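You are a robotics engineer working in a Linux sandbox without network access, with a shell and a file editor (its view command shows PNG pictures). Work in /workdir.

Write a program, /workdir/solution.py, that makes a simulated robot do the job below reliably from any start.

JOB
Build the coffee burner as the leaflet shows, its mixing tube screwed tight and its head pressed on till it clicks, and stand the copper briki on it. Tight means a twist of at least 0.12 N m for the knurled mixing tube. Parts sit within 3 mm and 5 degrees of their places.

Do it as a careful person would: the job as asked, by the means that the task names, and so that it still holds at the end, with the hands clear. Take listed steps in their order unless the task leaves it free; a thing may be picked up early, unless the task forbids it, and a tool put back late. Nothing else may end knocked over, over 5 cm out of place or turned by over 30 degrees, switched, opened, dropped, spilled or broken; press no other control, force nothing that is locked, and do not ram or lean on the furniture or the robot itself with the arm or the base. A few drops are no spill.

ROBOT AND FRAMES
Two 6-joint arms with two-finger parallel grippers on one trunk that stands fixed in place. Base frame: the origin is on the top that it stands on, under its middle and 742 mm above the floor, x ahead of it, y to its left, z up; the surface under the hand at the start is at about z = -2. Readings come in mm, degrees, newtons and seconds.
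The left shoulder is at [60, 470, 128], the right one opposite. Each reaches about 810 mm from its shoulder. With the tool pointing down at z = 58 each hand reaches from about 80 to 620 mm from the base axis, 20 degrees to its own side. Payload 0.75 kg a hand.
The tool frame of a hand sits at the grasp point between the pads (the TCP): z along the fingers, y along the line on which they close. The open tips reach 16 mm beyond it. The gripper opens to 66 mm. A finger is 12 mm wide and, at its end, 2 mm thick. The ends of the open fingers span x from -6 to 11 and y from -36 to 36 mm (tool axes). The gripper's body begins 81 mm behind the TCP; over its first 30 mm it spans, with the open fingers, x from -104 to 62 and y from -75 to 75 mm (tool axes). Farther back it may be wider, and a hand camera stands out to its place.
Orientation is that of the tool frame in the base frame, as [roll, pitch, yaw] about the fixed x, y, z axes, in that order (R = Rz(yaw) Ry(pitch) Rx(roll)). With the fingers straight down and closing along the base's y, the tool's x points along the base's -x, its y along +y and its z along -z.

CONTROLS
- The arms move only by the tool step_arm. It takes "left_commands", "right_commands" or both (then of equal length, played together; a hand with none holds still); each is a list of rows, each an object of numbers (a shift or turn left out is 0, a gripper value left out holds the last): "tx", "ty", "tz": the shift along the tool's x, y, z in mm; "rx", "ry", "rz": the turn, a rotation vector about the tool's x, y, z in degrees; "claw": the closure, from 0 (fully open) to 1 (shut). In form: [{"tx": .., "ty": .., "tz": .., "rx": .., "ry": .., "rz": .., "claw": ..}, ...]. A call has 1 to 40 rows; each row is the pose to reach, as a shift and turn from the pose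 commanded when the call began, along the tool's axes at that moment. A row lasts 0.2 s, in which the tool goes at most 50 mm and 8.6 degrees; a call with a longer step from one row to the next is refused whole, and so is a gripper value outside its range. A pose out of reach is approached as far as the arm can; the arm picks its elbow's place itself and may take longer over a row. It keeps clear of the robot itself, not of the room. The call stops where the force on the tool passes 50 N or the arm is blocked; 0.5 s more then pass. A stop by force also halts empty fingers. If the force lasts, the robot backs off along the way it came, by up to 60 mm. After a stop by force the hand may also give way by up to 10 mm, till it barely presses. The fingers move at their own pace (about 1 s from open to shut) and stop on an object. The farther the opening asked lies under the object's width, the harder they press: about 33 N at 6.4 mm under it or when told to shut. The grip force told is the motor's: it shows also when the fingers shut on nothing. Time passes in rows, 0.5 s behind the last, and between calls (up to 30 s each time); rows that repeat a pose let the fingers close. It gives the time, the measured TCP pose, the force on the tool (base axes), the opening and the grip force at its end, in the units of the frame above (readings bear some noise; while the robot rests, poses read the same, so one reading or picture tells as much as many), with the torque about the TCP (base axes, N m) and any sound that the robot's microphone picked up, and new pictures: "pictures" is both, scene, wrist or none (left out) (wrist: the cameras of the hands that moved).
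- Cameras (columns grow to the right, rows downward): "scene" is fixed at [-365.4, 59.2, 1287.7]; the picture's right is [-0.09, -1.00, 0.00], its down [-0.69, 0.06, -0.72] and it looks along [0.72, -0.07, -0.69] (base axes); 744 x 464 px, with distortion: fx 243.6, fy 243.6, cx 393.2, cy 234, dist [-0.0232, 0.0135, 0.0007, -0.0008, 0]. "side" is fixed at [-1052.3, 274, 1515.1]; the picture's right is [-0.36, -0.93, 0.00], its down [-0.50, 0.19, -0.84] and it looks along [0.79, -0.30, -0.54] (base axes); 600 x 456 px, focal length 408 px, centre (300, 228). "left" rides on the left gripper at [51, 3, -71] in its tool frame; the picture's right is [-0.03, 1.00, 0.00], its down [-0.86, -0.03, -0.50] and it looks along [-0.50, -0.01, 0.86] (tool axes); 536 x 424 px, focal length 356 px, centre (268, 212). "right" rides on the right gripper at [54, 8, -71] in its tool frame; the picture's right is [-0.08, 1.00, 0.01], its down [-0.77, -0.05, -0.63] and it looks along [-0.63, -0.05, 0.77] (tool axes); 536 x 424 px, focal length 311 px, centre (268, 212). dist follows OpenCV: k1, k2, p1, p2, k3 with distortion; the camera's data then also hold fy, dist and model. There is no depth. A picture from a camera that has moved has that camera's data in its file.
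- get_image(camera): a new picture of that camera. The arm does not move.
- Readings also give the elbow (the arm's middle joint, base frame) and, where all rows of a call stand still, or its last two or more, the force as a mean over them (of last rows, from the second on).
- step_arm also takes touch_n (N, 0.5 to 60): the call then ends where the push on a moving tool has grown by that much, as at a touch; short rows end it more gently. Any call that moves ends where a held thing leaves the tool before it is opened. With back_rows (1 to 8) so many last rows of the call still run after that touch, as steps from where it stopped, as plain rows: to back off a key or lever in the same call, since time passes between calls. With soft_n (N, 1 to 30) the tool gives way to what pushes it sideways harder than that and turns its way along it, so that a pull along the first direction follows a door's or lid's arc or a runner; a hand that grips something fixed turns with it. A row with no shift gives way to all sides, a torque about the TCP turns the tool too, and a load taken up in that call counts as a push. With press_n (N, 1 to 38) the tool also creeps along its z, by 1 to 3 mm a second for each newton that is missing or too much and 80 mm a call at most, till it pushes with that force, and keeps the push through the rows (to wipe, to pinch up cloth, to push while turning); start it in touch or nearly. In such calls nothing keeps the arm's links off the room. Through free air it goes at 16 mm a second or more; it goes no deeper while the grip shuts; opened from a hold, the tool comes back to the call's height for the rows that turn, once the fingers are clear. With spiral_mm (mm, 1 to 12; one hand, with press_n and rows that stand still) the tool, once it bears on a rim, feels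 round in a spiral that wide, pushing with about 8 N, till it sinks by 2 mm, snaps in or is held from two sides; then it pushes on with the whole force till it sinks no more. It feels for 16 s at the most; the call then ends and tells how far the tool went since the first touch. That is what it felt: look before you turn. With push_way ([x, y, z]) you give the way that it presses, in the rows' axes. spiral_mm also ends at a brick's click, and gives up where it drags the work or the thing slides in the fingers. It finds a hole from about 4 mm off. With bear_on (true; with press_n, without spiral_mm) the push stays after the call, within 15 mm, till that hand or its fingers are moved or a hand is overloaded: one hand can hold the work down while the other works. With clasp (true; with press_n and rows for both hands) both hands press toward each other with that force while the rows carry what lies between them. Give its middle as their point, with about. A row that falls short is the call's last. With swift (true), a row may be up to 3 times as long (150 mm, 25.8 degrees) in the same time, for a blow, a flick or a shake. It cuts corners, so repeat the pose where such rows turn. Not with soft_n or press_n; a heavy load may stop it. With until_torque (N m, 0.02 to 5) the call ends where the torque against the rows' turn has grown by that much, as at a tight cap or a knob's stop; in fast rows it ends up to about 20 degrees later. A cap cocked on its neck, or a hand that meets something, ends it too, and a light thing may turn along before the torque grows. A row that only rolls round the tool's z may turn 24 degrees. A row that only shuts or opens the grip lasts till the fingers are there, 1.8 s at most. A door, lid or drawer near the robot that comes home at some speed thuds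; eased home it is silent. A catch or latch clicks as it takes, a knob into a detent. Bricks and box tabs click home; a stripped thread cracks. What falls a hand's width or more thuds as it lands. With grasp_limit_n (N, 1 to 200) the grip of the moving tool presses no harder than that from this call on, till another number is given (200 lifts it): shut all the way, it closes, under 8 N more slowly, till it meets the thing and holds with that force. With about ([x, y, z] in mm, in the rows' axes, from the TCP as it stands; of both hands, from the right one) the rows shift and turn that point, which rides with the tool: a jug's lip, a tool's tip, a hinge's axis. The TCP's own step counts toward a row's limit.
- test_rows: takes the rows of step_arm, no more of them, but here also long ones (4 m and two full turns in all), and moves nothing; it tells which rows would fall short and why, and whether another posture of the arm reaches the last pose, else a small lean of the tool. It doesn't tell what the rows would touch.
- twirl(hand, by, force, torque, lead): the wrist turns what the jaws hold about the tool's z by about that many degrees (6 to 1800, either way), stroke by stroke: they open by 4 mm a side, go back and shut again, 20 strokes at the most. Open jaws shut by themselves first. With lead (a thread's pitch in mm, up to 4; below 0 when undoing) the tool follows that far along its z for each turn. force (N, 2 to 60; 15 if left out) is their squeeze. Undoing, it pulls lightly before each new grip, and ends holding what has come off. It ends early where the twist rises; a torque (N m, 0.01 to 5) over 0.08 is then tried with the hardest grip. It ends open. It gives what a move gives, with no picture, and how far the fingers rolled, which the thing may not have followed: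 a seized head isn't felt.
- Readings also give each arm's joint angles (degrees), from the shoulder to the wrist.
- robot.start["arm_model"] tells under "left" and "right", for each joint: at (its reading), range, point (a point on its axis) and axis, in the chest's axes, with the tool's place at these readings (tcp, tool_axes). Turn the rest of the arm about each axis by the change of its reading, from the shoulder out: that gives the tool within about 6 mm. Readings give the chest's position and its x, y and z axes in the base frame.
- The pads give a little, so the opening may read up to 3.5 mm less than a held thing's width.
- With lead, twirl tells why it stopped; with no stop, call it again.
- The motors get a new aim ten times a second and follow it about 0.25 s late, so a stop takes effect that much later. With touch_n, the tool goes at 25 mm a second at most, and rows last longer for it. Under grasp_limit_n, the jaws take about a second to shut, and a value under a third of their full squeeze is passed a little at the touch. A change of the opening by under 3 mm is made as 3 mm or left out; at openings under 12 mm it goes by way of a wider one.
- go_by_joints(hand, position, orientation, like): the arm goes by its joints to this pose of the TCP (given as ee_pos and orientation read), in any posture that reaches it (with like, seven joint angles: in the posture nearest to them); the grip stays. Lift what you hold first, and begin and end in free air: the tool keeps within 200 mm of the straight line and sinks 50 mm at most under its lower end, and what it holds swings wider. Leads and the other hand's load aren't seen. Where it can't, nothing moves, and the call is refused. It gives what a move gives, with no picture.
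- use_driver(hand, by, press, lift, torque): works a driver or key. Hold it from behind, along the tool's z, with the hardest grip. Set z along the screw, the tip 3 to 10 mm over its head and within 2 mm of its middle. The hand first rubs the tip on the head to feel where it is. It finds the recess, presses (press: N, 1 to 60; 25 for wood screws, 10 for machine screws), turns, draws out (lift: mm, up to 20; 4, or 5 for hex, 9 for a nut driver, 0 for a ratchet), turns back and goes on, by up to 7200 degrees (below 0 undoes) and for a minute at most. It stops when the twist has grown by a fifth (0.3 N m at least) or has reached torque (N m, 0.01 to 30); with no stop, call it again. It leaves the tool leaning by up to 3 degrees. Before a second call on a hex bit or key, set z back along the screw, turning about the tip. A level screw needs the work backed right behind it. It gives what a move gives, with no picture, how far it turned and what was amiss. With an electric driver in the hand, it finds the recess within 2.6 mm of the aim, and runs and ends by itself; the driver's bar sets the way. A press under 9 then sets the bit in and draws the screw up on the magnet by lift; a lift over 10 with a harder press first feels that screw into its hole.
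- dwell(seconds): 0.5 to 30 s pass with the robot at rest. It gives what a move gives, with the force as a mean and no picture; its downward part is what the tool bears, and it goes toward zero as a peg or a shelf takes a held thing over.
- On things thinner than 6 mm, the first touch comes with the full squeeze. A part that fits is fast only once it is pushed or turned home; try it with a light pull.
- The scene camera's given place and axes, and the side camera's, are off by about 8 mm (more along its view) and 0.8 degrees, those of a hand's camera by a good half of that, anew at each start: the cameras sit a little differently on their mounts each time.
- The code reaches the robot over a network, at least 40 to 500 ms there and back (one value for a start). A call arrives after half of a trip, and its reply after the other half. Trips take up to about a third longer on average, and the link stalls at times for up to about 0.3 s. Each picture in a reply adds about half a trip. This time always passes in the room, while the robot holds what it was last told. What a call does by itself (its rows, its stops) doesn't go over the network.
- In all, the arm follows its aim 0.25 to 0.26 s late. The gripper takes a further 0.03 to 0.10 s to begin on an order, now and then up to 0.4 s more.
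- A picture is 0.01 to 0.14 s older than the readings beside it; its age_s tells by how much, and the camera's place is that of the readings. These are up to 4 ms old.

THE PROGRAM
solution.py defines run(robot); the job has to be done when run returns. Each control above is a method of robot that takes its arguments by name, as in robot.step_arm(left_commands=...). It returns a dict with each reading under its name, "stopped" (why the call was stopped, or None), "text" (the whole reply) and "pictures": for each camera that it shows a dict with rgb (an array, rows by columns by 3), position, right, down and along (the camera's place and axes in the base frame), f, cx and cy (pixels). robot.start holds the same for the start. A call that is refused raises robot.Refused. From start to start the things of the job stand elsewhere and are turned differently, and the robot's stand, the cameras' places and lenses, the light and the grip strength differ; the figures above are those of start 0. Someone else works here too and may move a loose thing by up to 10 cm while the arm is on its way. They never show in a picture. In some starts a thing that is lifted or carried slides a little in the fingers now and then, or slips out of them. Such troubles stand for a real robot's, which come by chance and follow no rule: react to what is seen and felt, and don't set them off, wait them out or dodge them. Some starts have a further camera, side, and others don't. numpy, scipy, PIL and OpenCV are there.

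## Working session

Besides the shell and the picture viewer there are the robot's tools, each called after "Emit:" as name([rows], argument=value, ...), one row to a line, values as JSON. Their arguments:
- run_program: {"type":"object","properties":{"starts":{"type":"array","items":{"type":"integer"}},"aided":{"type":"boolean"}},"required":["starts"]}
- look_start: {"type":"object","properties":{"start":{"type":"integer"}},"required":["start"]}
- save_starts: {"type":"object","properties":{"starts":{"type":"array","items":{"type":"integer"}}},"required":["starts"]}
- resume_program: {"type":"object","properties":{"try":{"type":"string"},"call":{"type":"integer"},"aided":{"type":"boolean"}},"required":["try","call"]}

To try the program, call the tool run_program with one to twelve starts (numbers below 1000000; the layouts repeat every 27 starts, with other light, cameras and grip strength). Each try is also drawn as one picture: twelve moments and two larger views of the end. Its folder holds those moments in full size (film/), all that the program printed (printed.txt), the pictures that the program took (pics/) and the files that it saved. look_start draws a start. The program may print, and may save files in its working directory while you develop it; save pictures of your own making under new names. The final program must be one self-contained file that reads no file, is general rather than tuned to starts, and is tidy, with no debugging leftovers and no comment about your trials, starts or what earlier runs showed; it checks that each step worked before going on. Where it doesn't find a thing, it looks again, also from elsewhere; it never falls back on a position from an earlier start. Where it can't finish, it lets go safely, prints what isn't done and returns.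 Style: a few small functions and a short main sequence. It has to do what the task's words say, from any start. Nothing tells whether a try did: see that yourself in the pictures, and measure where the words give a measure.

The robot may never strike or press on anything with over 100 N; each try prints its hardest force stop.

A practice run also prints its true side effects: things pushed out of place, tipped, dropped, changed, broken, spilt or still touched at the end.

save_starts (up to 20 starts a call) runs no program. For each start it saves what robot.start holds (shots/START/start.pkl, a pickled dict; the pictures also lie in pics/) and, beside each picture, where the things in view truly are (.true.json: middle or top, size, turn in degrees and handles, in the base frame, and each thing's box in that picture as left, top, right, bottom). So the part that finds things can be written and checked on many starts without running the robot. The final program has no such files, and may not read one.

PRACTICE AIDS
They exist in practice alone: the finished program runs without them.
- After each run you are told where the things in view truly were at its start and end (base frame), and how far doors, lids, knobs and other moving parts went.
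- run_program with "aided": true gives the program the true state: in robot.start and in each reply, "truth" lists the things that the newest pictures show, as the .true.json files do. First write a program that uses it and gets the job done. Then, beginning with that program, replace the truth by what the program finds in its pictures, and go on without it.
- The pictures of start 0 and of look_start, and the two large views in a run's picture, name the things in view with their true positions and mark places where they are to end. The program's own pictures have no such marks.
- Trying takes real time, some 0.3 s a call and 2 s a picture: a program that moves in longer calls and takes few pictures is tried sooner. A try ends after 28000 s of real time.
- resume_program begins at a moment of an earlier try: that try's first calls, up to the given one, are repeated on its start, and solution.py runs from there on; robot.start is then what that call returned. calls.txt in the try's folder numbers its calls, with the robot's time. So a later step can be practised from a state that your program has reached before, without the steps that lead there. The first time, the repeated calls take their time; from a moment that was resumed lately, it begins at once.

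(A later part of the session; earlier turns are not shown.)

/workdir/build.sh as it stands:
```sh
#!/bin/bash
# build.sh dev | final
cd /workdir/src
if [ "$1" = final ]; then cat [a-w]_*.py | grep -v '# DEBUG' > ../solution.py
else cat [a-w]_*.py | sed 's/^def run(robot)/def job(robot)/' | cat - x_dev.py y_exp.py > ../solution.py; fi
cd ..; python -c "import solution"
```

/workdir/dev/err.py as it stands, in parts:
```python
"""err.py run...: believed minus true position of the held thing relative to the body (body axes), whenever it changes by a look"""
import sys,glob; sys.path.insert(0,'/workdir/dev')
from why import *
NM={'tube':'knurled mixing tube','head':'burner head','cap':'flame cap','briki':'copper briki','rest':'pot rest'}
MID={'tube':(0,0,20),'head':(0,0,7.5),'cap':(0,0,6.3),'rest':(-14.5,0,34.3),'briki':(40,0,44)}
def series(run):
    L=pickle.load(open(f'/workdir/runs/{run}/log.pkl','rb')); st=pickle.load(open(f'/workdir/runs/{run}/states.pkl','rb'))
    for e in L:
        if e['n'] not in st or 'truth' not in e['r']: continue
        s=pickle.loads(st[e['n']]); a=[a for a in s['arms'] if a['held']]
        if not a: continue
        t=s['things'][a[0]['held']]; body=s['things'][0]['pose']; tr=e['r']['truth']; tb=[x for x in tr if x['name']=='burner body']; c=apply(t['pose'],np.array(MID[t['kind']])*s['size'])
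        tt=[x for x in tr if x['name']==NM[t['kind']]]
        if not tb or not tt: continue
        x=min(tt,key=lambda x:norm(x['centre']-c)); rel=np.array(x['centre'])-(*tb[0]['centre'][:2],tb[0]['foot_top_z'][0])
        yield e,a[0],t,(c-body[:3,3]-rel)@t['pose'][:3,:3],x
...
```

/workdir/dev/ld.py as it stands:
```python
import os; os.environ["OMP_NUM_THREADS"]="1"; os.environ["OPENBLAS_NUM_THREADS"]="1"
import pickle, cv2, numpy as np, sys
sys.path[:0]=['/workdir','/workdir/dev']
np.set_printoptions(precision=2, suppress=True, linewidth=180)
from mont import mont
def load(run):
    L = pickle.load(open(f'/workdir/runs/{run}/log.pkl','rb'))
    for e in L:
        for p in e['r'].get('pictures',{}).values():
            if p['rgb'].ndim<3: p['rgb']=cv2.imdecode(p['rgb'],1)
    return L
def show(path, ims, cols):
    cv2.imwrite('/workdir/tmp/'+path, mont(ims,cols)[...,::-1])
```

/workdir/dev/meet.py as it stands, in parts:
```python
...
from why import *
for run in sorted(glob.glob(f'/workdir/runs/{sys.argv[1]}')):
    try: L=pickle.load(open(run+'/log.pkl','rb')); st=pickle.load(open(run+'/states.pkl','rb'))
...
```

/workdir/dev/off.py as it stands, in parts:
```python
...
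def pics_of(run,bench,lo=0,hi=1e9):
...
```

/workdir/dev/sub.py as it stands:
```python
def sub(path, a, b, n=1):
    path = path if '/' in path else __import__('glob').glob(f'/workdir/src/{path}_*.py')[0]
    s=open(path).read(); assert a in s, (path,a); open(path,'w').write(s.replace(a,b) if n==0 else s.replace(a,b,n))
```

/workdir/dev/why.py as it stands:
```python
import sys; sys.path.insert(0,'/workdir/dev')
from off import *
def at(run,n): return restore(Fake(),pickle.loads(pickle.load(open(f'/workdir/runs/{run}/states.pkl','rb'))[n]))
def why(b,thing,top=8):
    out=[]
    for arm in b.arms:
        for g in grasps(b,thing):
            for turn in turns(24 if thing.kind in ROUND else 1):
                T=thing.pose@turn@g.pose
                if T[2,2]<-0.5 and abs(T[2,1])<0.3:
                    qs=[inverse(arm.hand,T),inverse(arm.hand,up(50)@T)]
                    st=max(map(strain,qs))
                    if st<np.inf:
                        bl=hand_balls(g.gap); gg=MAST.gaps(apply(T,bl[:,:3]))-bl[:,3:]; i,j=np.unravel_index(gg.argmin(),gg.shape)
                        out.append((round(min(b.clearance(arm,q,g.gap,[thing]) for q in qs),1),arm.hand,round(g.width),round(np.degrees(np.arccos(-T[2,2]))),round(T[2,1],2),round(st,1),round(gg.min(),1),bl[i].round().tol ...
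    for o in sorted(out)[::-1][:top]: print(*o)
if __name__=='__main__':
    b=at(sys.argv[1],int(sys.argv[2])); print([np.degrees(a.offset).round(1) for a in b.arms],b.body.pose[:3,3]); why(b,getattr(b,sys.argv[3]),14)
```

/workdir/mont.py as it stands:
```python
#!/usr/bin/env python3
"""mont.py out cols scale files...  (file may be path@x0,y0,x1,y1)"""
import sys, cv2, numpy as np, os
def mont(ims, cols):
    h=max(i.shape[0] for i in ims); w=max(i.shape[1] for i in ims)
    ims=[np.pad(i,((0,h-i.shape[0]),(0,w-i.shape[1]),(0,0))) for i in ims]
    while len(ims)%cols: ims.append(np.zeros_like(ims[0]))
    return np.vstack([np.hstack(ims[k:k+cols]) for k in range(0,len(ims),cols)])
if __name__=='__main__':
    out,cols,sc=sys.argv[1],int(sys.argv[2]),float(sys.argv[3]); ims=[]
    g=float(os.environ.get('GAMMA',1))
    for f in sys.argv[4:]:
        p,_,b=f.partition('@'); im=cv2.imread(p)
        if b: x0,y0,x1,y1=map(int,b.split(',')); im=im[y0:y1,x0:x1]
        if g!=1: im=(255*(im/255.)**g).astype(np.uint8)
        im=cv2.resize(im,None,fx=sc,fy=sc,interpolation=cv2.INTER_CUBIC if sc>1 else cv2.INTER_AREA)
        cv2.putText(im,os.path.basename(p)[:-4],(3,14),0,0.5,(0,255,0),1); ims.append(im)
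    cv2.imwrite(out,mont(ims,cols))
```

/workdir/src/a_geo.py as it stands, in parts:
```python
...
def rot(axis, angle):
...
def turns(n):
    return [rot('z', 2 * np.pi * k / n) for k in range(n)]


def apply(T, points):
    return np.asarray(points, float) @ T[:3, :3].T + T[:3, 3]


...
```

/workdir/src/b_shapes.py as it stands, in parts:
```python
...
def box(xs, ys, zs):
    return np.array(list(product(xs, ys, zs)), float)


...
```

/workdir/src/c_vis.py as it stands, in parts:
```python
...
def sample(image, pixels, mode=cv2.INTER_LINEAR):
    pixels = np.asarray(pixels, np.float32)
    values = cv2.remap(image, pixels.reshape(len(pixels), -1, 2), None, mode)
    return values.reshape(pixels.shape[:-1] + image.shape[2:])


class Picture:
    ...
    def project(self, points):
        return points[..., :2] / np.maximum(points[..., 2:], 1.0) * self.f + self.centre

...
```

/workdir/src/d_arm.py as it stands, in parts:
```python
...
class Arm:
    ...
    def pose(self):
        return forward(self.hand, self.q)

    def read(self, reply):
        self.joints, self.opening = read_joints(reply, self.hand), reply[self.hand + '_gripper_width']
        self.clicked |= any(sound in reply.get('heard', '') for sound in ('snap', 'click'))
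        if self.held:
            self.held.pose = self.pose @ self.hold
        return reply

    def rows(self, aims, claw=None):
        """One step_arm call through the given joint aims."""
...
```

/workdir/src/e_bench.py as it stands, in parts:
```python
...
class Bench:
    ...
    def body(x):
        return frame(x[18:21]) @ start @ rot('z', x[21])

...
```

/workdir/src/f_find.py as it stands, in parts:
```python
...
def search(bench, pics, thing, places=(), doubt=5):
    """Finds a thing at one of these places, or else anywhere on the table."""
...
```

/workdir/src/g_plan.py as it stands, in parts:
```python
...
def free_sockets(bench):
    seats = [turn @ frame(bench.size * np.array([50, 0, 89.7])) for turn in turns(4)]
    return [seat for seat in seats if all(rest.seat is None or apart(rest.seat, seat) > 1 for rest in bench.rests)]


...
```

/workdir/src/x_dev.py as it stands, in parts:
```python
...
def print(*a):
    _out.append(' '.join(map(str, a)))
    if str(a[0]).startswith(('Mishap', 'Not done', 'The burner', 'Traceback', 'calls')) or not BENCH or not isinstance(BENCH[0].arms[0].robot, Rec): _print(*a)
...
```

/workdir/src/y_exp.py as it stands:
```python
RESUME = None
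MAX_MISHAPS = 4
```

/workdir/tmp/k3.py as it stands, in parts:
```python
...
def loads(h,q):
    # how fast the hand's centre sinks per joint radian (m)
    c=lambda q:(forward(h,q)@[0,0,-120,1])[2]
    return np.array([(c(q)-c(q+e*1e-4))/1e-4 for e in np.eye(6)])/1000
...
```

```bash
cd /workdir
python - <<'E'
import sys; sys.path.insert(0,'dev')
from sub import sub
sub('a','[170, 67, 170, 165, 122, 168]','[170, 67, 146, 165, 122, 168]')
E
./build.sh; grep -h "^cal" runs/030_start2{09,13}/out.txt | cut -c1-120; for s in 208 210 212; do echo "--- $s"; grep "knob" runs/030_start$s/out.txt;  sed -n '/briki cost/,$p' runs/030_start$s/out.txt | grep -v "down\|!!\|Mishap" | cut -c1-110; done
```

```text
cal [[-0.5, 0.0, -0.1, 1.0, -1.2, 0.7, 0.0, 0.1, 0.0], [-0.6, -0.2, 0.1, 1.2, -0.6, 0.4, -0.0, -0.0, 0.0]] 1.006 [171.4 
calls 587 cpu 50
cal [[0.4, 0.3, 0.3, -1.7, -1.1, 2.1, 0.2, 0.1, 0.0], [-0.5, -0.3, 0.5, 0.0, 0.3, -1.6, 0.0, 0.1, -0.0]] 0.985 [146.5  3
calls 672 cpu 78
--- 208
   knob [375, 393, 320, 381]
== #605 briki cost 2.9 right lean 41 w 52.4 to [203.4  108.65 148.07]
   #609 look briki 0.87 [ 0.19 -1.37  2.48] [0.07 0.04 0.55]
   #616 grip 51.2 -1.2
   #619 in hand briki 0.88 [-0.26  0.1   1.19] [ 1.46  0.82 -0.77]
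   #621 look body 0.63 [ 1.63 -1.07 -0.72] [ 0.13 -0.14 -0.05]
   #624 over [ 0.07 -0.14  1.69] [-0.22  0.09  0.26] [3.7, 10.3, 1.0]
   #625 sunk 0 [-0.16  1.88  0.9 ] [0.11 0.33 0.14] [-2.0, -5.4, 4.0]
   #630 look body 0.91 [-2.52 -0.09  0.6 ] [ 0.    0.   -0.06]
   #630 look briki 0.79 [1.62 1.4  0.73] [-0.47  0.51  0.32]
   seat briki [-0.79  2.    0.73 -0.64 -0.28  0.32]
== #630 briki cost 0.4 left lean 12 w 52.4 to [202.14 107.13 147.96]
   #635 look briki 0.76 [2.37 0.57 0.36] [ 0.61 -0.33 -0.14]
   #642 grip 51.7 -0.7
   #645 in hand briki 0.73 [0.04 0.6  0.32] [ 0.26 -0.18  0.09]
   #647 look body 0.71 [3.89 0.42 0.63] [ 0.03 -0.13 -0.04]
   #662 over [-0.37 -0.39  3.93] [ 0.07  0.1  -0.09] [0.2, -1.4, -0.3]
   #663 sunk 0 [ 0.38 -1.27 -1.26] [ 0.93  0.37 -0.  ] [-3.4, 4.0, 4.1]
   #670 look body 0.74 [-0.41 -1.27  1.07] [-0.2  -0.2  -0.01]
   #672 look briki 0.7 [ 0.31 -0.5  -0.7 ] [ 0.26 -0.07  0.02]
   seat briki [ 0.57  0.13 -0.7   0.15  0.22  0.02]
The burner is built and the briki is on it.
calls 674 cpu 61
--- 210
   knob [298, 354, 348, 341]
== #573 briki cost 0.7 right lean 12 w 50.8 to [154.26   8.03 149.5 ]
   #576 look briki 0.65 [-0.16  0.79  0.42] [ 0.2   0.45 -0.03]
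   #581 grip 50.7 -0.1
   #584 in hand briki 0.67 [ 0.28 -0.04  0.09] [-0.04 -0.08  0.26]
   #586 look body 0.71 [-0.06 -0.25  0.43] [-0.07  0.09 -0.2 ]
   #591 over [-0.14 -0.2   2.88] [-0.37  0.26  0.33] [0.6, 5.9, -1.3]
   #592 sunk 0 [-0.42  0.24  0.52] [-0.61  0.39  0.33] [-2.4, -8.0, 3.7]
   #600 look body 0.7 [-0.12  0.21 -0.13] [0.08 0.12 0.14]
   #602 look briki 0.86 [0.49 2.17 0.65] [ 0.59  0.   -0.17]
   seat briki [-2.12  0.68  0.65  0.05  0.59 -0.16]
== #602 briki cost 0.6 left lean 12 w 50.8 to [154.66   7.97 149.79]
   #607 look briki 0.81 [-1.63  0.25 -0.1 ] [-0.15 -0.63 -0.23]
   #615 grip 49.9 -0.9
   #618 in hand briki 0.76 [ 0.4  -0.26  0.15] [ 0.18 -0.37  0.24]
   #620 look body 0.64 [ 1.1  -1.58 -0.01] [-0.14 -0.24  0.19]
   #628 over [ 0.03 -0.22  2.76] [ 0.59 -0.41 -0.13] [0.5, -2.2, -2.5]
   #629 sunk 0 [ 0.72 -2.17  0.62] [ 0.78 -0.35  0.1 ] [-2.0, 7.1, 5.8]
   #636 look body 0.52 [0.19 0.38 0.86] [ 0.   -0.14 -0.4 ]
   #638 look briki 0.82 [-0.12 -2.52  0.13] [-0.45 -0.38  0.37]
   seat briki [ 2.5  -0.33  0.13  0.35 -0.48  0.37]
== #638 briki cost 1.0 left lean 12 w 50.8 to [154.93   7.14 150.65]
   #642 look briki 0.7 [ 0.87  0.7  -0.8 ] [ 0.26 -0.13  0.01]
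   #650 grip 48.8 -2.0
   #653 in hand briki 0.65 [0.18 0.02 0.42] [ 0.02  0.   -0.02]
   #653 look body 0.91 [-0.83  1.21 -0.35] [ 0.02 -0.01  0.08]
   #661 over [ 0.22 -0.46  6.48] [ 0.22  0.09 -0.26] [-0.5, 0.9, 0.7]
   #662 sunk 0 [ 1.46 -4.07  0.72] [ 0.63  0.31 -0.21] [-1.7, 7.5, 5.3]
   #667 look body 0.91 [-0.09  0.15 -0.19] [ 0.02 -0.   -0.01]
   #667 look briki 0.7 [ 1.1  -2.32 -0.27] [ 0.04 -0.35  0.49]
   seat briki [ 2.4   0.9  -0.27  0.35  0.01  0.49]
== #667 briki cost 1.0 left lean 12 w 50.8 to [153.98   8.39 150.1 ]
   #671 look briki 0.74 [-0.25 -0.45  0.02] [-0.19 -0.21 -0.  ]
   #680 grip 49.1 -1.7
   #683 in hand briki 0.74 [-0.83  0.98  0.61] [ 0.09  0.04 -0.01]
   #683 look body 0.93 [ 0.1  -0.27  0.11] [-0.02 -0.04  0.02]
   #687 over [ 0.   -0.27  2.62] [0.3  0.32 0.01] [0.1, -3.2, -1.4]
   #688 sunk 0 [ 2.13 -3.14  0.68] [0.34 0.05 0.06] [-1.3, 6.1, 5.4]
   #693 look body 0.93 [-0.16 -0.1   0.17] [-0.01 -0.04 -0.02]
   #693 look briki 0.74 [-0.66 -0.11 -0.13] [ 0.24 -0.37 -0.34]
   seat briki [ 0.05 -0.67 -0.13  0.39  0.21 -0.34]
The burner is built and the briki is on it.
calls 696 cpu 57
--- 212
   knob [317, 367, 349, 361]
== #544 briki cost 0.6 right lean 12 w 53.5 to [220.98 -56.47 155.98]
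   #548 look briki 0.83 [-1.39 -0.41 -0.28] [-0.18 -0.03 -0.71]
   #553 grip 53.2 -0.3
   #556 in hand briki 0.68 [ 0.07 -0.37  0.23] [-0.23 -0.08  0.23]
   #558 look body 0.71 [0.31 0.92 0.61] [-0.14 -0.08 -0.11]
   #560 over [ 0.08 -0.45  4.01] [-0.17  0.1   0.12] [2.0, 4.3, 1.8]
   #561 sunk 0 [0.58 1.13 0.36] [-0.53  0.32  0.1 ] [-1.9, -5.4, 4.0]
   #568 look body 0.68 [ 0.15 -3.39 -0.32] [-0.01 -0.22  0.21]
   #570 look briki 0.86 [ 0.4   3.86 -0.08] [ 0.11 -0.2  -0.41]
   seat briki [-3.79 -0.85 -0.1   0.16  0.17 -0.41]
== #570 briki cost 0.9 right lean 12 w 53.5 to [220.61 -58.51 156.27]
   #573 look briki 0.79 [0.42 1.23 0.9 ] [0.38 0.44 0.12]
   #578 grip 52.5 -1.0
   #581 in hand briki 0.7 [-0.42  1.14 -0.09] [ 0.36  0.14 -0.21]
   #581 look body 0.93 [-0.13  0.84 -0.11] [-0.02  0.02 -0.21]
   #588 over [0.35 0.23 4.29] [-0.08  0.05  0.04] [0.7, 1.4, -1.2]
   #589 sunk 0 [1.06 1.6  0.7 ] [-0.44  0.23  0.02] [-1.5, -6.7, 5.5]
   #594 look body 0.95 [-0.22 -0.1   0.02] [-0.    0.03  0.01]
   #594 look briki 0.79 [0.67 2.11 0.83] [0.24 0.41 0.01]
   seat briki [-2.22 -0.04  0.82 -0.46  0.1   0.  ]
== #594 briki cost 0.9 right lean 0 w 53.5 to [220.39 -57.71 156.19]
   #597 look briki 0.8 [ 0.16 -0.47  0.1 ] [-0.23 -0.06  0.02]
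   #602 grip 52.5 -1.0
   #605 in hand briki 0.68 [-0.12 -0.28 -0.08] [-0.23 -0.09  0.33]
   #607 look body 0.82 [ 0.73 -1.61  0.24] [-0.11  0.07 -0.  ]
   #615 over [-0.21 -0.05  3.87] [-0.02  0.06 -0.07] [-1.3, -1.1, -2.3]
   #616 sunk 0 [0.51 0.83 0.28] [-0.46  0.25 -0.12] [-2.4, -6.3, 3.7]
   #624 look body 0.58 [-0.34  0.99 -0.77] [ 0.33 -0.02 -0.19]
   #626 look briki 0.94 [1.22 1.61 1.03] [ 0.17 -0.26 -0.28]
   seat briki [-1.93  0.63  1.01  0.19  0.24 -0.28]
== #626 briki cost 0.9 right lean 0 w 53.5 to [220.9  -58.97 155.66]
   #630 look briki 0.9 [ 0.07 -0.74  0.12] [-0.31  0.17  0.3 ]
   #637 grip 53.2 -0.3
   #640 in hand briki 0.78 [ 0.08 -0.12  0.3 ] [-0.01  0.01 -0.09]
   #640 look body 0.95 [0.38 2.15 0.26] [-0.02  0.03  0.27]
   #643 over [-0.23  0.1   5.18] [-0.11 -0.11  0.34] [-0.6, -4.4, -3.0]
   #644 sunk 0 [-0.08  1.14  1.1 ] [-0.53  0.12  0.15] [-2.1, -6.3, 4.8]
   #651 look body 0.69 [ 0.51 -0.44 -1.13] [ 0.14 -0.03 -0.29]
   #651 look briki 0.57 [-0.27  1.76  0.79] [ 0.34  0.15 -0.15]
   seat briki [-1.59 -0.82  0.78 -0.25  0.28 -0.15]
The burner is built and the briki is on it.
calls 654 cpu 57
```

```bash
cd /workdir; cat > dev/e4.py <<'E'
"""e4.py glob kind: belief error at 'over' and the true result after release (body axes)"""
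import sys,glob,re; sys.path.insert(0,'/workdir/dev')
from err import *
for run in sorted(glob.glob(f'/workdir/runs/{sys.argv[1]}')):
    name=run.split('/')[-1]; txt=open(run+'/out.txt').read()
    over=[int(x) for x in re.findall(r'#(\d+) over',txt)]; hand=[int(x) for x in re.findall(r'#(\d+) in hand',txt)]
    L=pickle.load(open(run+'/log.pkl','rb')); rows={e['n']:(a,t,d,x) for e,a,t,d,x in series(name)}
    for n in over:
        if n in rows and rows[n][1]['kind']==sys.argv[2]:
            a,t,d,x=rows[n]; m=max(h for h in hand if h<=n); k=n
            while k in rows: k+=1
            tr=L[min(k+2,len(L)-1)]['r']['truth']; tb=[y for y in tr if y['name']=='burner body'][0]; y=min([y for y in tr if y['name']==NM[t['kind']]],key=lambda y:norm(np.array(y['centre'])-x['centre']))
            size=pickle.loads(pickle.load(open(run+'/states.pkl','rb'))[n])['size']
            c=np.array(y['centre'])-apply(rot('z',np.radians(y['yaw'])),np.array(MID[t['kind']])*size)-tb['centre']
            seat=re.search(r'seat \w+ (.*)',txt[txt.index(f'#{n} over'):])
            print(name[-3:],n,a['hand'][0],'before look',rows[m-1][2][:2].round(1),'at over',d.round(1),'true end',(c@t['pose'][:3,:3])[:2].round(1),'seen',seat and seat[1][:14])
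E
python dev/e4.py '0[23][089]*' briki
```

```text
Traceback (most recent call last):
  File "/workdir/dev/e4.py", line 5, in <module>
    name=run.split('/')[-1]; txt=open(run+'/out.txt').read()
                                 ~~~~^^^^^^^^^^^^^^^^
FileNotFoundError: [Errno 2] No such file or directory: '/workdir/runs/020_start9/out.txt'
```

```bash
cd /workdir; python dev/e4.py '02[89]*' briki; python dev/e4.py '030*' briki; python dev/ms.py 030_208:619,621,630,647 030_212:556,558,568,570
```

```text
200 728 r before look [-0.9 -0.4] at over [-1.  -0.1  0.7] true end [1.4 0.4] seen [ 0.98  0.01  
203 711 r before look [1.7 0.8] at over [-0.   1.2  0.1] true end [ 0.6 -0.2] seen [-0.64  0.4   
202 671 r before look [-2.6  1.4] at over [-2.4  1.4 -0.2] true end [-1.7 -0.6] seen [-2.92  0.57  
202 699 l before look [-1.4 -1.5] at over [ 0.9  0.4 -0.6] true end [-0.9 -0. ] seen [-0.91 -0.61 -
206 665 r before look [-0.6  1.5] at over [-0.7  0.5  0.5] true end [1.6 3.2] seen [ 0.06  1.49  
208 624 r before look [-1.2 -0.1] at over [-1.8 -2.2  1.8] true end [-0.1  1.3] seen [-0.79  2.    
208 662 l before look [1.1 1.8] at over [-0.9 -1.6  1.9] true end [2.2 0.7] seen [ 0.57  0.13 -
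210 591 r before look [0.7 2.1] at over [1.1 2.3 0.5] true end [-1.5 -1.6] seen [-2.12  0.68  
210 628 l before look [0.5 0.3] at over [-0.6 -0.4 -0.2] true end [1.3 1.5] seen [ 2.5  -0.33  
210 661 l before look [-1.1  0.2] at over [ 0.6  1.3 -0.2] true end [1.8 0.8] seen [ 2.4   0.9  -
210 687 l before look [1.4 1.4] at over [ 0.4  0.3 -0.1] true end [-0.6 -1.6] seen [ 0.05 -0.67 -
212 560 r before look [ 2.7 -0.2] at over [ 4.   1.2 -0.8] true end [-4.1 -1.2] seen [-3.79 -0.85 -
212 588 r before look [ 0.5 -0.5] at over [ 0.6 -0.5  0.4] true end [-2.4 -0.2] seen [-2.22 -0.04  
212 615 r before look [ 0.9 -0.9] at over [-0.  -2.1  0. ] true end [0.6 0.6] seen [-1.93  0.63  
212 643 r before look [ 0.1 -1.2] at over [ 1.5 -0.3  0.1] true end [-2.8 -0.2] seen [-1.59 -0.82  
```

View /workdir/tmp/a.png

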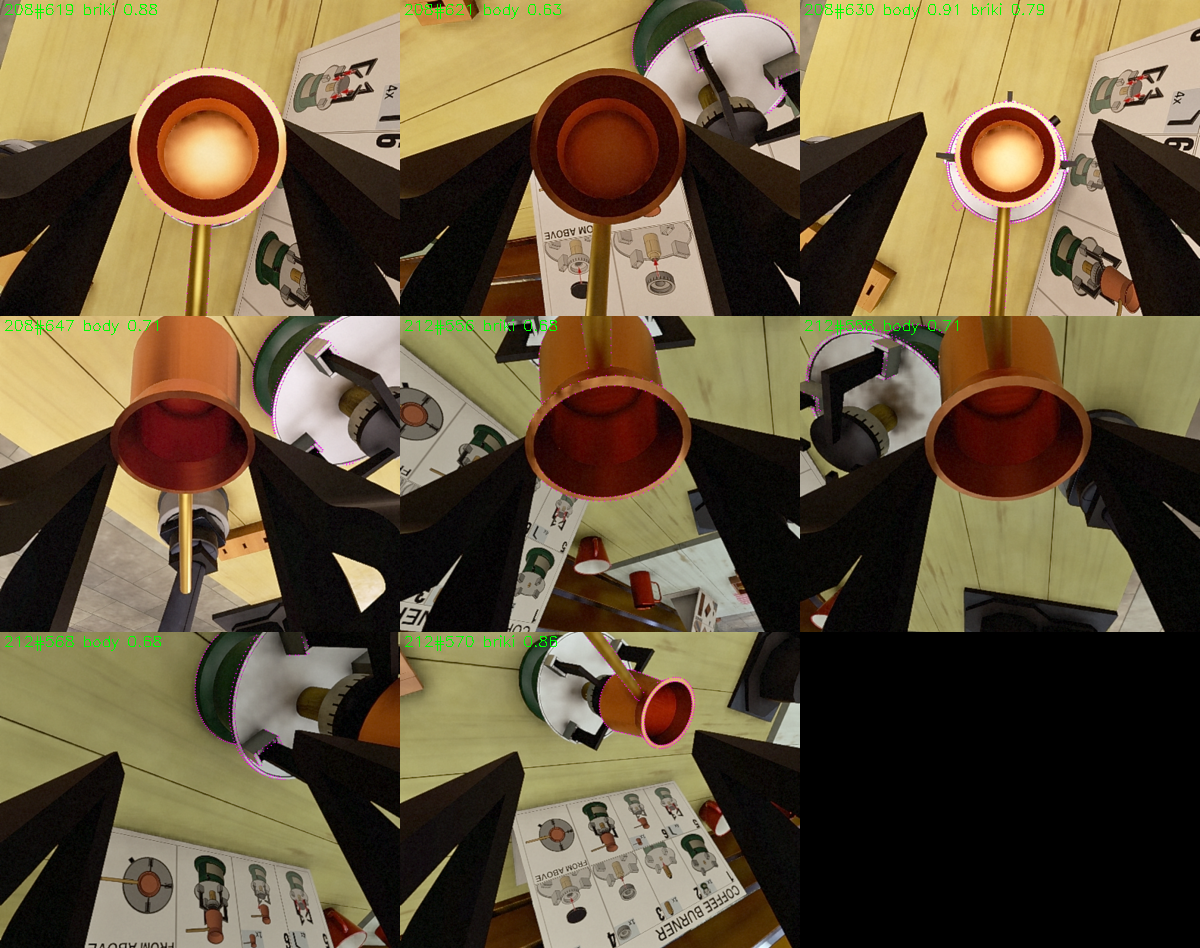

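```bash
cd /workdir; cat dev/off.py; cat dev/ms.py | head -30; sed -n '/rest cost/,$p' runs/030_start207/out.txt | grep "==\|Mishap\|search\|tint" | cut -c1-110; python - <<'E'
import sys; sys.path.insert(0,'/workdir/dev')
from why import *
b=at('030_start207',731)
b0=at('030_start207',660)
print([(r.pose[:3,3].round(),r.seat is not None) for r in b0.rests],b0.body.pose[:3,3])
r=[r for r in b0.rests if r.seat is None][0]
why(b0,r,12); print(); r.pose=b0.body.pose@free_sockets(b0)[0]; print(r.pose[:3,3]); why(b0,r,12)
E
```

```text
import sys; sys.path.insert(0,'/workdir/dev')
from ld import *
from solution import *
import solution as S
from builtins import print
class Fake:
    Refused=RuntimeError
    def __init__(s): s.start=pickle.load(open('/workdir/shots/0/start.pkl','rb')); s.fits=[]; s.n=0
def ck(run,n): return restore(Fake(),pickle.load(open(f'/workdir/runs/{run}/ck_{n}.pkl','rb'))[1])
def pics_of(run,bench,lo=0,hi=1e9):
    L=load(run); out=[]
    for i,e in enumerate(L):
        if 'left_ee_pos' in e['r']:
            for a in bench.arms: a.held=None; a.read(e['r'])
        for a in bench.arms:
            n=e.get('n',i)
            if i and a.hand in e['r']['pictures'] and lo<=n<=hi:
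                p=a.picture(e['r']); p.n=n; p.tag=e.get('tag'); p.truth=e['r'].get('truth'); out.append(p)
    return out
def fresh(run):
    f=Fake(); f.start=load(run)[0]['r']; return Bench(f)
"""ms.py run:n[,n..] ... [-c]: montage of fits across runs"""
import sys; sys.path.insert(0,'/workdir/dev')
from sh import *
import glob
a=[x for x in sys.argv[1:] if x[0]!='-']; crop='-c' in sys.argv; raw='-r' in sys.argv
N=sum(len(x.split(':')[1].split(',')) for x in a); cols=2 if N in(1,2,4) else 3 if N<=9 else 4 if N<=16 else 6; ims=[]; W=1200
for x in a:
    run,ns=x.split(':'); run=run.replace('_','_start') if 'start' not in run else run
    L=pickle.load(open(f'/workdir/runs/{run}/log.pkl','rb')); F=pickle.load(open(f'/workdir/runs/{run}/fits.pkl','rb')); SH={}
    for n in map(int,ns.split(',')):
        e=[e for e in L if e['n']==n and e['r']['pictures']][0]; p=list(e['r']['pictures'].values())[0]; it=[]; txt=''; rgb=cv2.imdecode(p['rgb'],1); free=None
        for f in {(f['n'],f['kind']):f for f in F}.values():
            if f['n']==n and not raw:
                if f['size'] not in SH: SH[f['size']]=dict(S.make_shapes(f['size']),mast=S.MAST,leaflet=S.LEAFLET)
                sh=SH[f['size']]; b=S.inv(f['cam']); it.append((sh[f['kind']],b@f['pose'],[(sh[k],b@T) for k,T in f['others']])); txt+=' %s %.2f'%(f['kind'],f['score'])
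                class P: pass
                q=P(); q.opening=f['opening']; q.arm=P(); q.arm.eye=f['eye']; q.f=p['f']; q.centre=np.array([267.5,211.5]); q.project=lambda x:S.Picture.project(q,x); q.without=lambda x:S.Picture.without(q,x); q.free=np.ones(rgb.shape[:2],np.uint8); S.Picture.mask_fingers(q); free=q.free
        im=draw(rgb,it,p['f'],crop=crop,free=free); k=W/cols/max(im.shape[:2]); im=cv2.resize(im,None,fx=k,fy=k,interpolation=cv2.INTER_AREA)
        cv2.putText(im,'%s#%d'%(run.split('start')[1],n)+txt,(3,14),0,.5,(0,255,0),1); ims.append(im)
show('a.png',ims,min(cols,len(ims)))
== #456 rest cost 4.2 right lean 41 w 43.2 to [228.87 100.76  86.8 ]
Mishap: the right arm stopped short (stopped in row 6 (right hand): the held thing left the tool; the commande
      tint 49.2
   search rack 0.71 [253.99 -98.37  -4.28]
      tint 35.6
   search rest 0.64 [ 19.91 375.41  -2.25]
== #510 rest cost 4.4 right lean 41 w 43.2 to [228.87 100.76  86.8 ]
== #553 rest cost 2.4 right lean 25 w 43.2 to [289.33  63.3   86.64]
== #588 rest cost 1.9 right lean 12 w 43.2 to [190.16  41.14  86.94]
== #620 rest cost inf left lean 0 w 43.2 to [251.13   3.06  86.67]
Mishap: no grasp brings the rest to its seat
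      tint 73.8
   search rack 0.34 [ 361.55 -492.96   -4.28]
      tint 73.7
   search rack 0.36 [ 358.72 -513.74   -4.28]
      tint 65.3
   search rack 0.37 [ 358.55 -513.49   -4.28]
Mishap: the rack is not found
      tint 58.8
   search rack 0.4 [ 360.68 -498.96   -4.28]
      tint 35.7
   search rest 0.64 [ 19.88 372.88  -2.25]
== #695 rest cost inf left lean 0 w 43.2 to [251.13   3.06  86.67]
Mishap: no grasp brings the rest to its seat
      tint 58.5
   search rack 0.34 [ 360.75 -492.89   -4.28]
      tint 58.2
   search rack 0.33 [ 360.78 -493.17   -4.28]
      tint 54.4
   search rack 0.28 [ 438.9  -528.23   -4.28]
Mishap: the rack is not foundTraceback (most recent call last):
  File "<stdin>", line 5, in <module>
TypeError: 'NoneType' object is not subscriptable
```

```bash
cd /workdir; sed -i "s/p=a.picture(e\['r'\]); p.n=n/p=Picture(a,e['r']['pictures'][a.hand]); p.mask_fingers(); p.n=n/" dev/off.py; cat dev/ld.py dev/sh.py | head -40; cat > dev/ortho.py <<'E'
import sys; sys.path.insert(0,'/workdir/dev')
from why import *
def ortho(b,P,h=0,step=2):
    G=box(range(-200,600,step),range(-600,600,step),[b.table+h]).reshape(-1,1200//step,3); st=[]
    for p in P:
        px=p.project(apply(inv(p.pose),G)); c=sample(p.rgb,px).astype(float); c[sample(p.free,px,cv2.INTER_NEAREST)==0]=np.nan; st.append(c)
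    return np.nan_to_num(np.nanmedian(st,0)).astype(np.uint8)[::-1,::-1]
if __name__=='__main__':
    run=sys.argv[1]; b=at(run,int(sys.argv[3])); P=pics_of(run,b,int(sys.argv[2]),int(sys.argv[3]))
    cv2.imwrite('/workdir/tmp/a.png',ortho(b,P)[...,::-1])
E
python dev/ortho.py 030_start207 621 658 2>/dev/null
```

```text
import os; os.environ["OMP_NUM_THREADS"]="1"; os.environ["OPENBLAS_NUM_THREADS"]="1"
import pickle, cv2, numpy as np, sys
sys.path[:0]=['/workdir','/workdir/dev']
np.set_printoptions(precision=2, suppress=True, linewidth=180)
from mont import mont
def load(run):
    L = pickle.load(open(f'/workdir/runs/{run}/log.pkl','rb'))
    for e in L:
        for p in e['r'].get('pictures',{}).values():
            if p['rgb'].ndim<3: p['rgb']=cv2.imdecode(p['rgb'],1)
    return L
def show(path, ims, cols):
    cv2.imwrite('/workdir/tmp/'+path, mont(ims,cols)[...,::-1])
"""sh.py run [n ...]: shows the fits of a run (default all), cropped with -c"""
import sys; sys.path.insert(0,'/workdir/dev')
from ld import *
import solution as S
def draw(rgb,items,f,scale=2,crop=False,free=None):
    im=cv2.resize((255*(rgb/255.)**.7).astype(np.uint8),None,fx=scale,fy=scale,interpolation=cv2.INTER_CUBIC); U=[]
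    class P: pass
    p=P(); p.f=f; p.centre=np.array([267.5,211.5]); p.project=lambda x:S.Picture.project(p,x); p.free=np.ones(rgb.shape[:2],np.uint8) if free is None else free
    for shape,T,oth in items:
        uv=S.outline(shape,p,T,oth)[0]; U.append(uv)
        for u in (uv+.5)*scale-.5: cv2.circle(im,tuple((u*16).round().astype(int)),int(9*scale),(255,0,255),-1,cv2.LINE_AA,4)
    if crop and U and len(U[0]):
        a=np.maximum((U[0].min(0)-30)*scale,0).astype(int); b=((U[0].max(0)+30)*scale).astype(int); im=im[a[1]:b[1],a[0]:b[0]]
    return im
if __name__=='__main__':
    a=sys.argv[1:]; crop='-c' in a; raw='-r' in a; a=[x for x in a if x[0]!='-']
    import glob; run=os.path.basename(glob.glob(f'/workdir/runs/{a[0]}')[0] if '_' in a[0] else glob.glob(f'/workdir/runs/{a[0]}_*')[0])
    L=load(run); F=pickle.load(open(f'/workdir/runs/{run}/fits.pkl','rb')); want=[]
    for x in a[1:]: want+=list(range(int(x.split(':')[0]),int(x.split(':')[-1])+1))
    E=[e for e in L[1:] if e['r']['pictures'] and (not want or e['n'] in want)]
    cols=2 if len(E)<=4 else 3 if len(E)<=9 else 4 if len(E)<=16 else 5; ims=[]; SH={}
    for e in E:
        p=list(e['r']['pictures'].values())[0]; it=[]; txt=''
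        for f in F:
            if f['n']==e['n'] and not raw:
                if f['size'] not in SH: SH[f['size']]=dict(S.make_shapes(f['size']),mast=S.MAST,leaflet=S.LEAFLET)
                sh=SH[f['size']]; b=S.inv(f['cam']); it.append((sh[f['kind']],b@f['pose'],[(sh[k],b@T) for k,T in f['others']])); txt+=' %s %.2f'%(f['kind'],f['score'])
```

View /workdir/tmp/a.png

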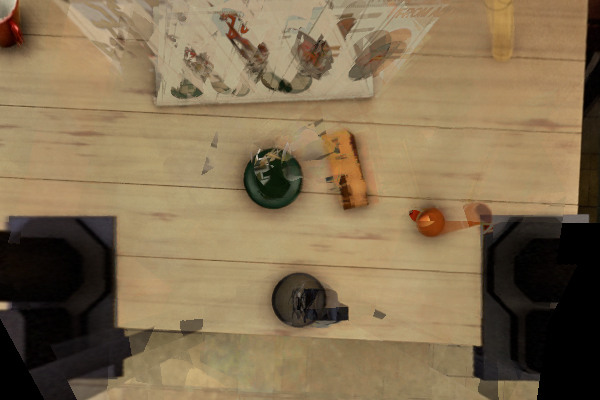

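```bash
cd /workdir; cat > dev/knob.py <<'E'
import sys,glob; sys.path.insert(0,'/workdir/dev')
from why import *
for run in sorted(glob.glob('/workdir/runs/0[23][0789]*')):
    run=run.split('/')[-1]
    if not os.path.exists(f'/workdir/runs/{run}/out.txt'): continue
    st=pickle.load(open(f'/workdir/runs/{run}/states.pkl','rb'))
    n=min(k for k in st if pickle.loads(st[k])['size']!=1); b=at(run,n); P=[p for p in pics_of(run,b,n-36,n)]
    tb=[t for t in P[-1].truth if t['name']=='burner body'][0]
    poses=sorted([b.body.pose@t for t in turns(4)],key=lambda T:(np.degrees(np.arctan2(T[1,0],T[0,0]))-tb['yaw']+20)%360)
    out=[];o2=[];o3=[]
    for pose in poses:
        tones=[];dd=[]
        for pic in P:
            px=pic.project(apply(inv(pic.pose)@pose@rot('z',-np.pi/4),b.size*box((67,71),(-10,0,10),[81.5])))
            if sample(pic.free,px,cv2.INTER_NEAREST).all():
                c=sample(pic.colour,px).mean(1).reshape(2,3).mean(0); tones.append(c[1]); dd.append(min(c[0],c[2])-c[1])
        out.append(round(np.mean(tones))); o2.append(round(np.sum(np.clip(dd,0,None)))); o3.append(len(dd))
    print(run,len(P),out,o2,o3)
E
python dev/knob.py
```

```text
027_start200 11 [422, 499, 502, 510] [735, 18, 4, 36] [10, 8, 10, 10]
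027_start201 11 [405, 497, 520, 509] [826, 2, 13, 5] [11, 10, 11, 9]
028_start200 11 [440, 497, 494, 505] [656, 11, 18, 0] [9, 7, 10, 11]
028_start201 11 [396, 491, 512, 503] [809, 36, 17, 1] [11, 10, 10, 11]
028_start202 12 [450, 488, 497, 476] [182, 54, 0, 8] [5, 9, 12, 12]
028_start203 12 [385, 475, 478, 461] [635, 3, 2, 0] [11, 7, 6, 11]
029_start201 12 [413, 470, 497, 510] [433, 58, 40, 0] [10, 12, 6, 5]
029_start202 11 [428, 498, 498, 478] [217, 9, 2, 10] [4, 9, 10, 11]
030_start206 11 [462, 474, 455, 470] [97, 21, 2, 30] [7, 7, 8, 9]
030_start207 12 [459, 481, 472, 486] [330, 13, 45, 10] [6, 12, 10, 5]
030_start208 11 [499, 497, 455, 503] [31, 23, 5, 12] [4, 7, 11, 7]
030_start209 12 [453, 499, 501, 504] [572, 10, 0, 48] [12, 12, 5, 9]
030_start210 11 [452, 496, 480, 467] [166, 15, 12, 29] [8, 7, 9, 11]
030_start211 10 [408, 519, 503, 483] [302, 10, 5, 31] [4, 4, 10, 6]
030_start212 11 [468, 501, 477, 480] [202, 0, 12, 0] [6, 11, 9, 6]
030_start213 11 [433, 487, 480, 483] [327, 0, 14, 0] [7, 7, 8, 8]
```

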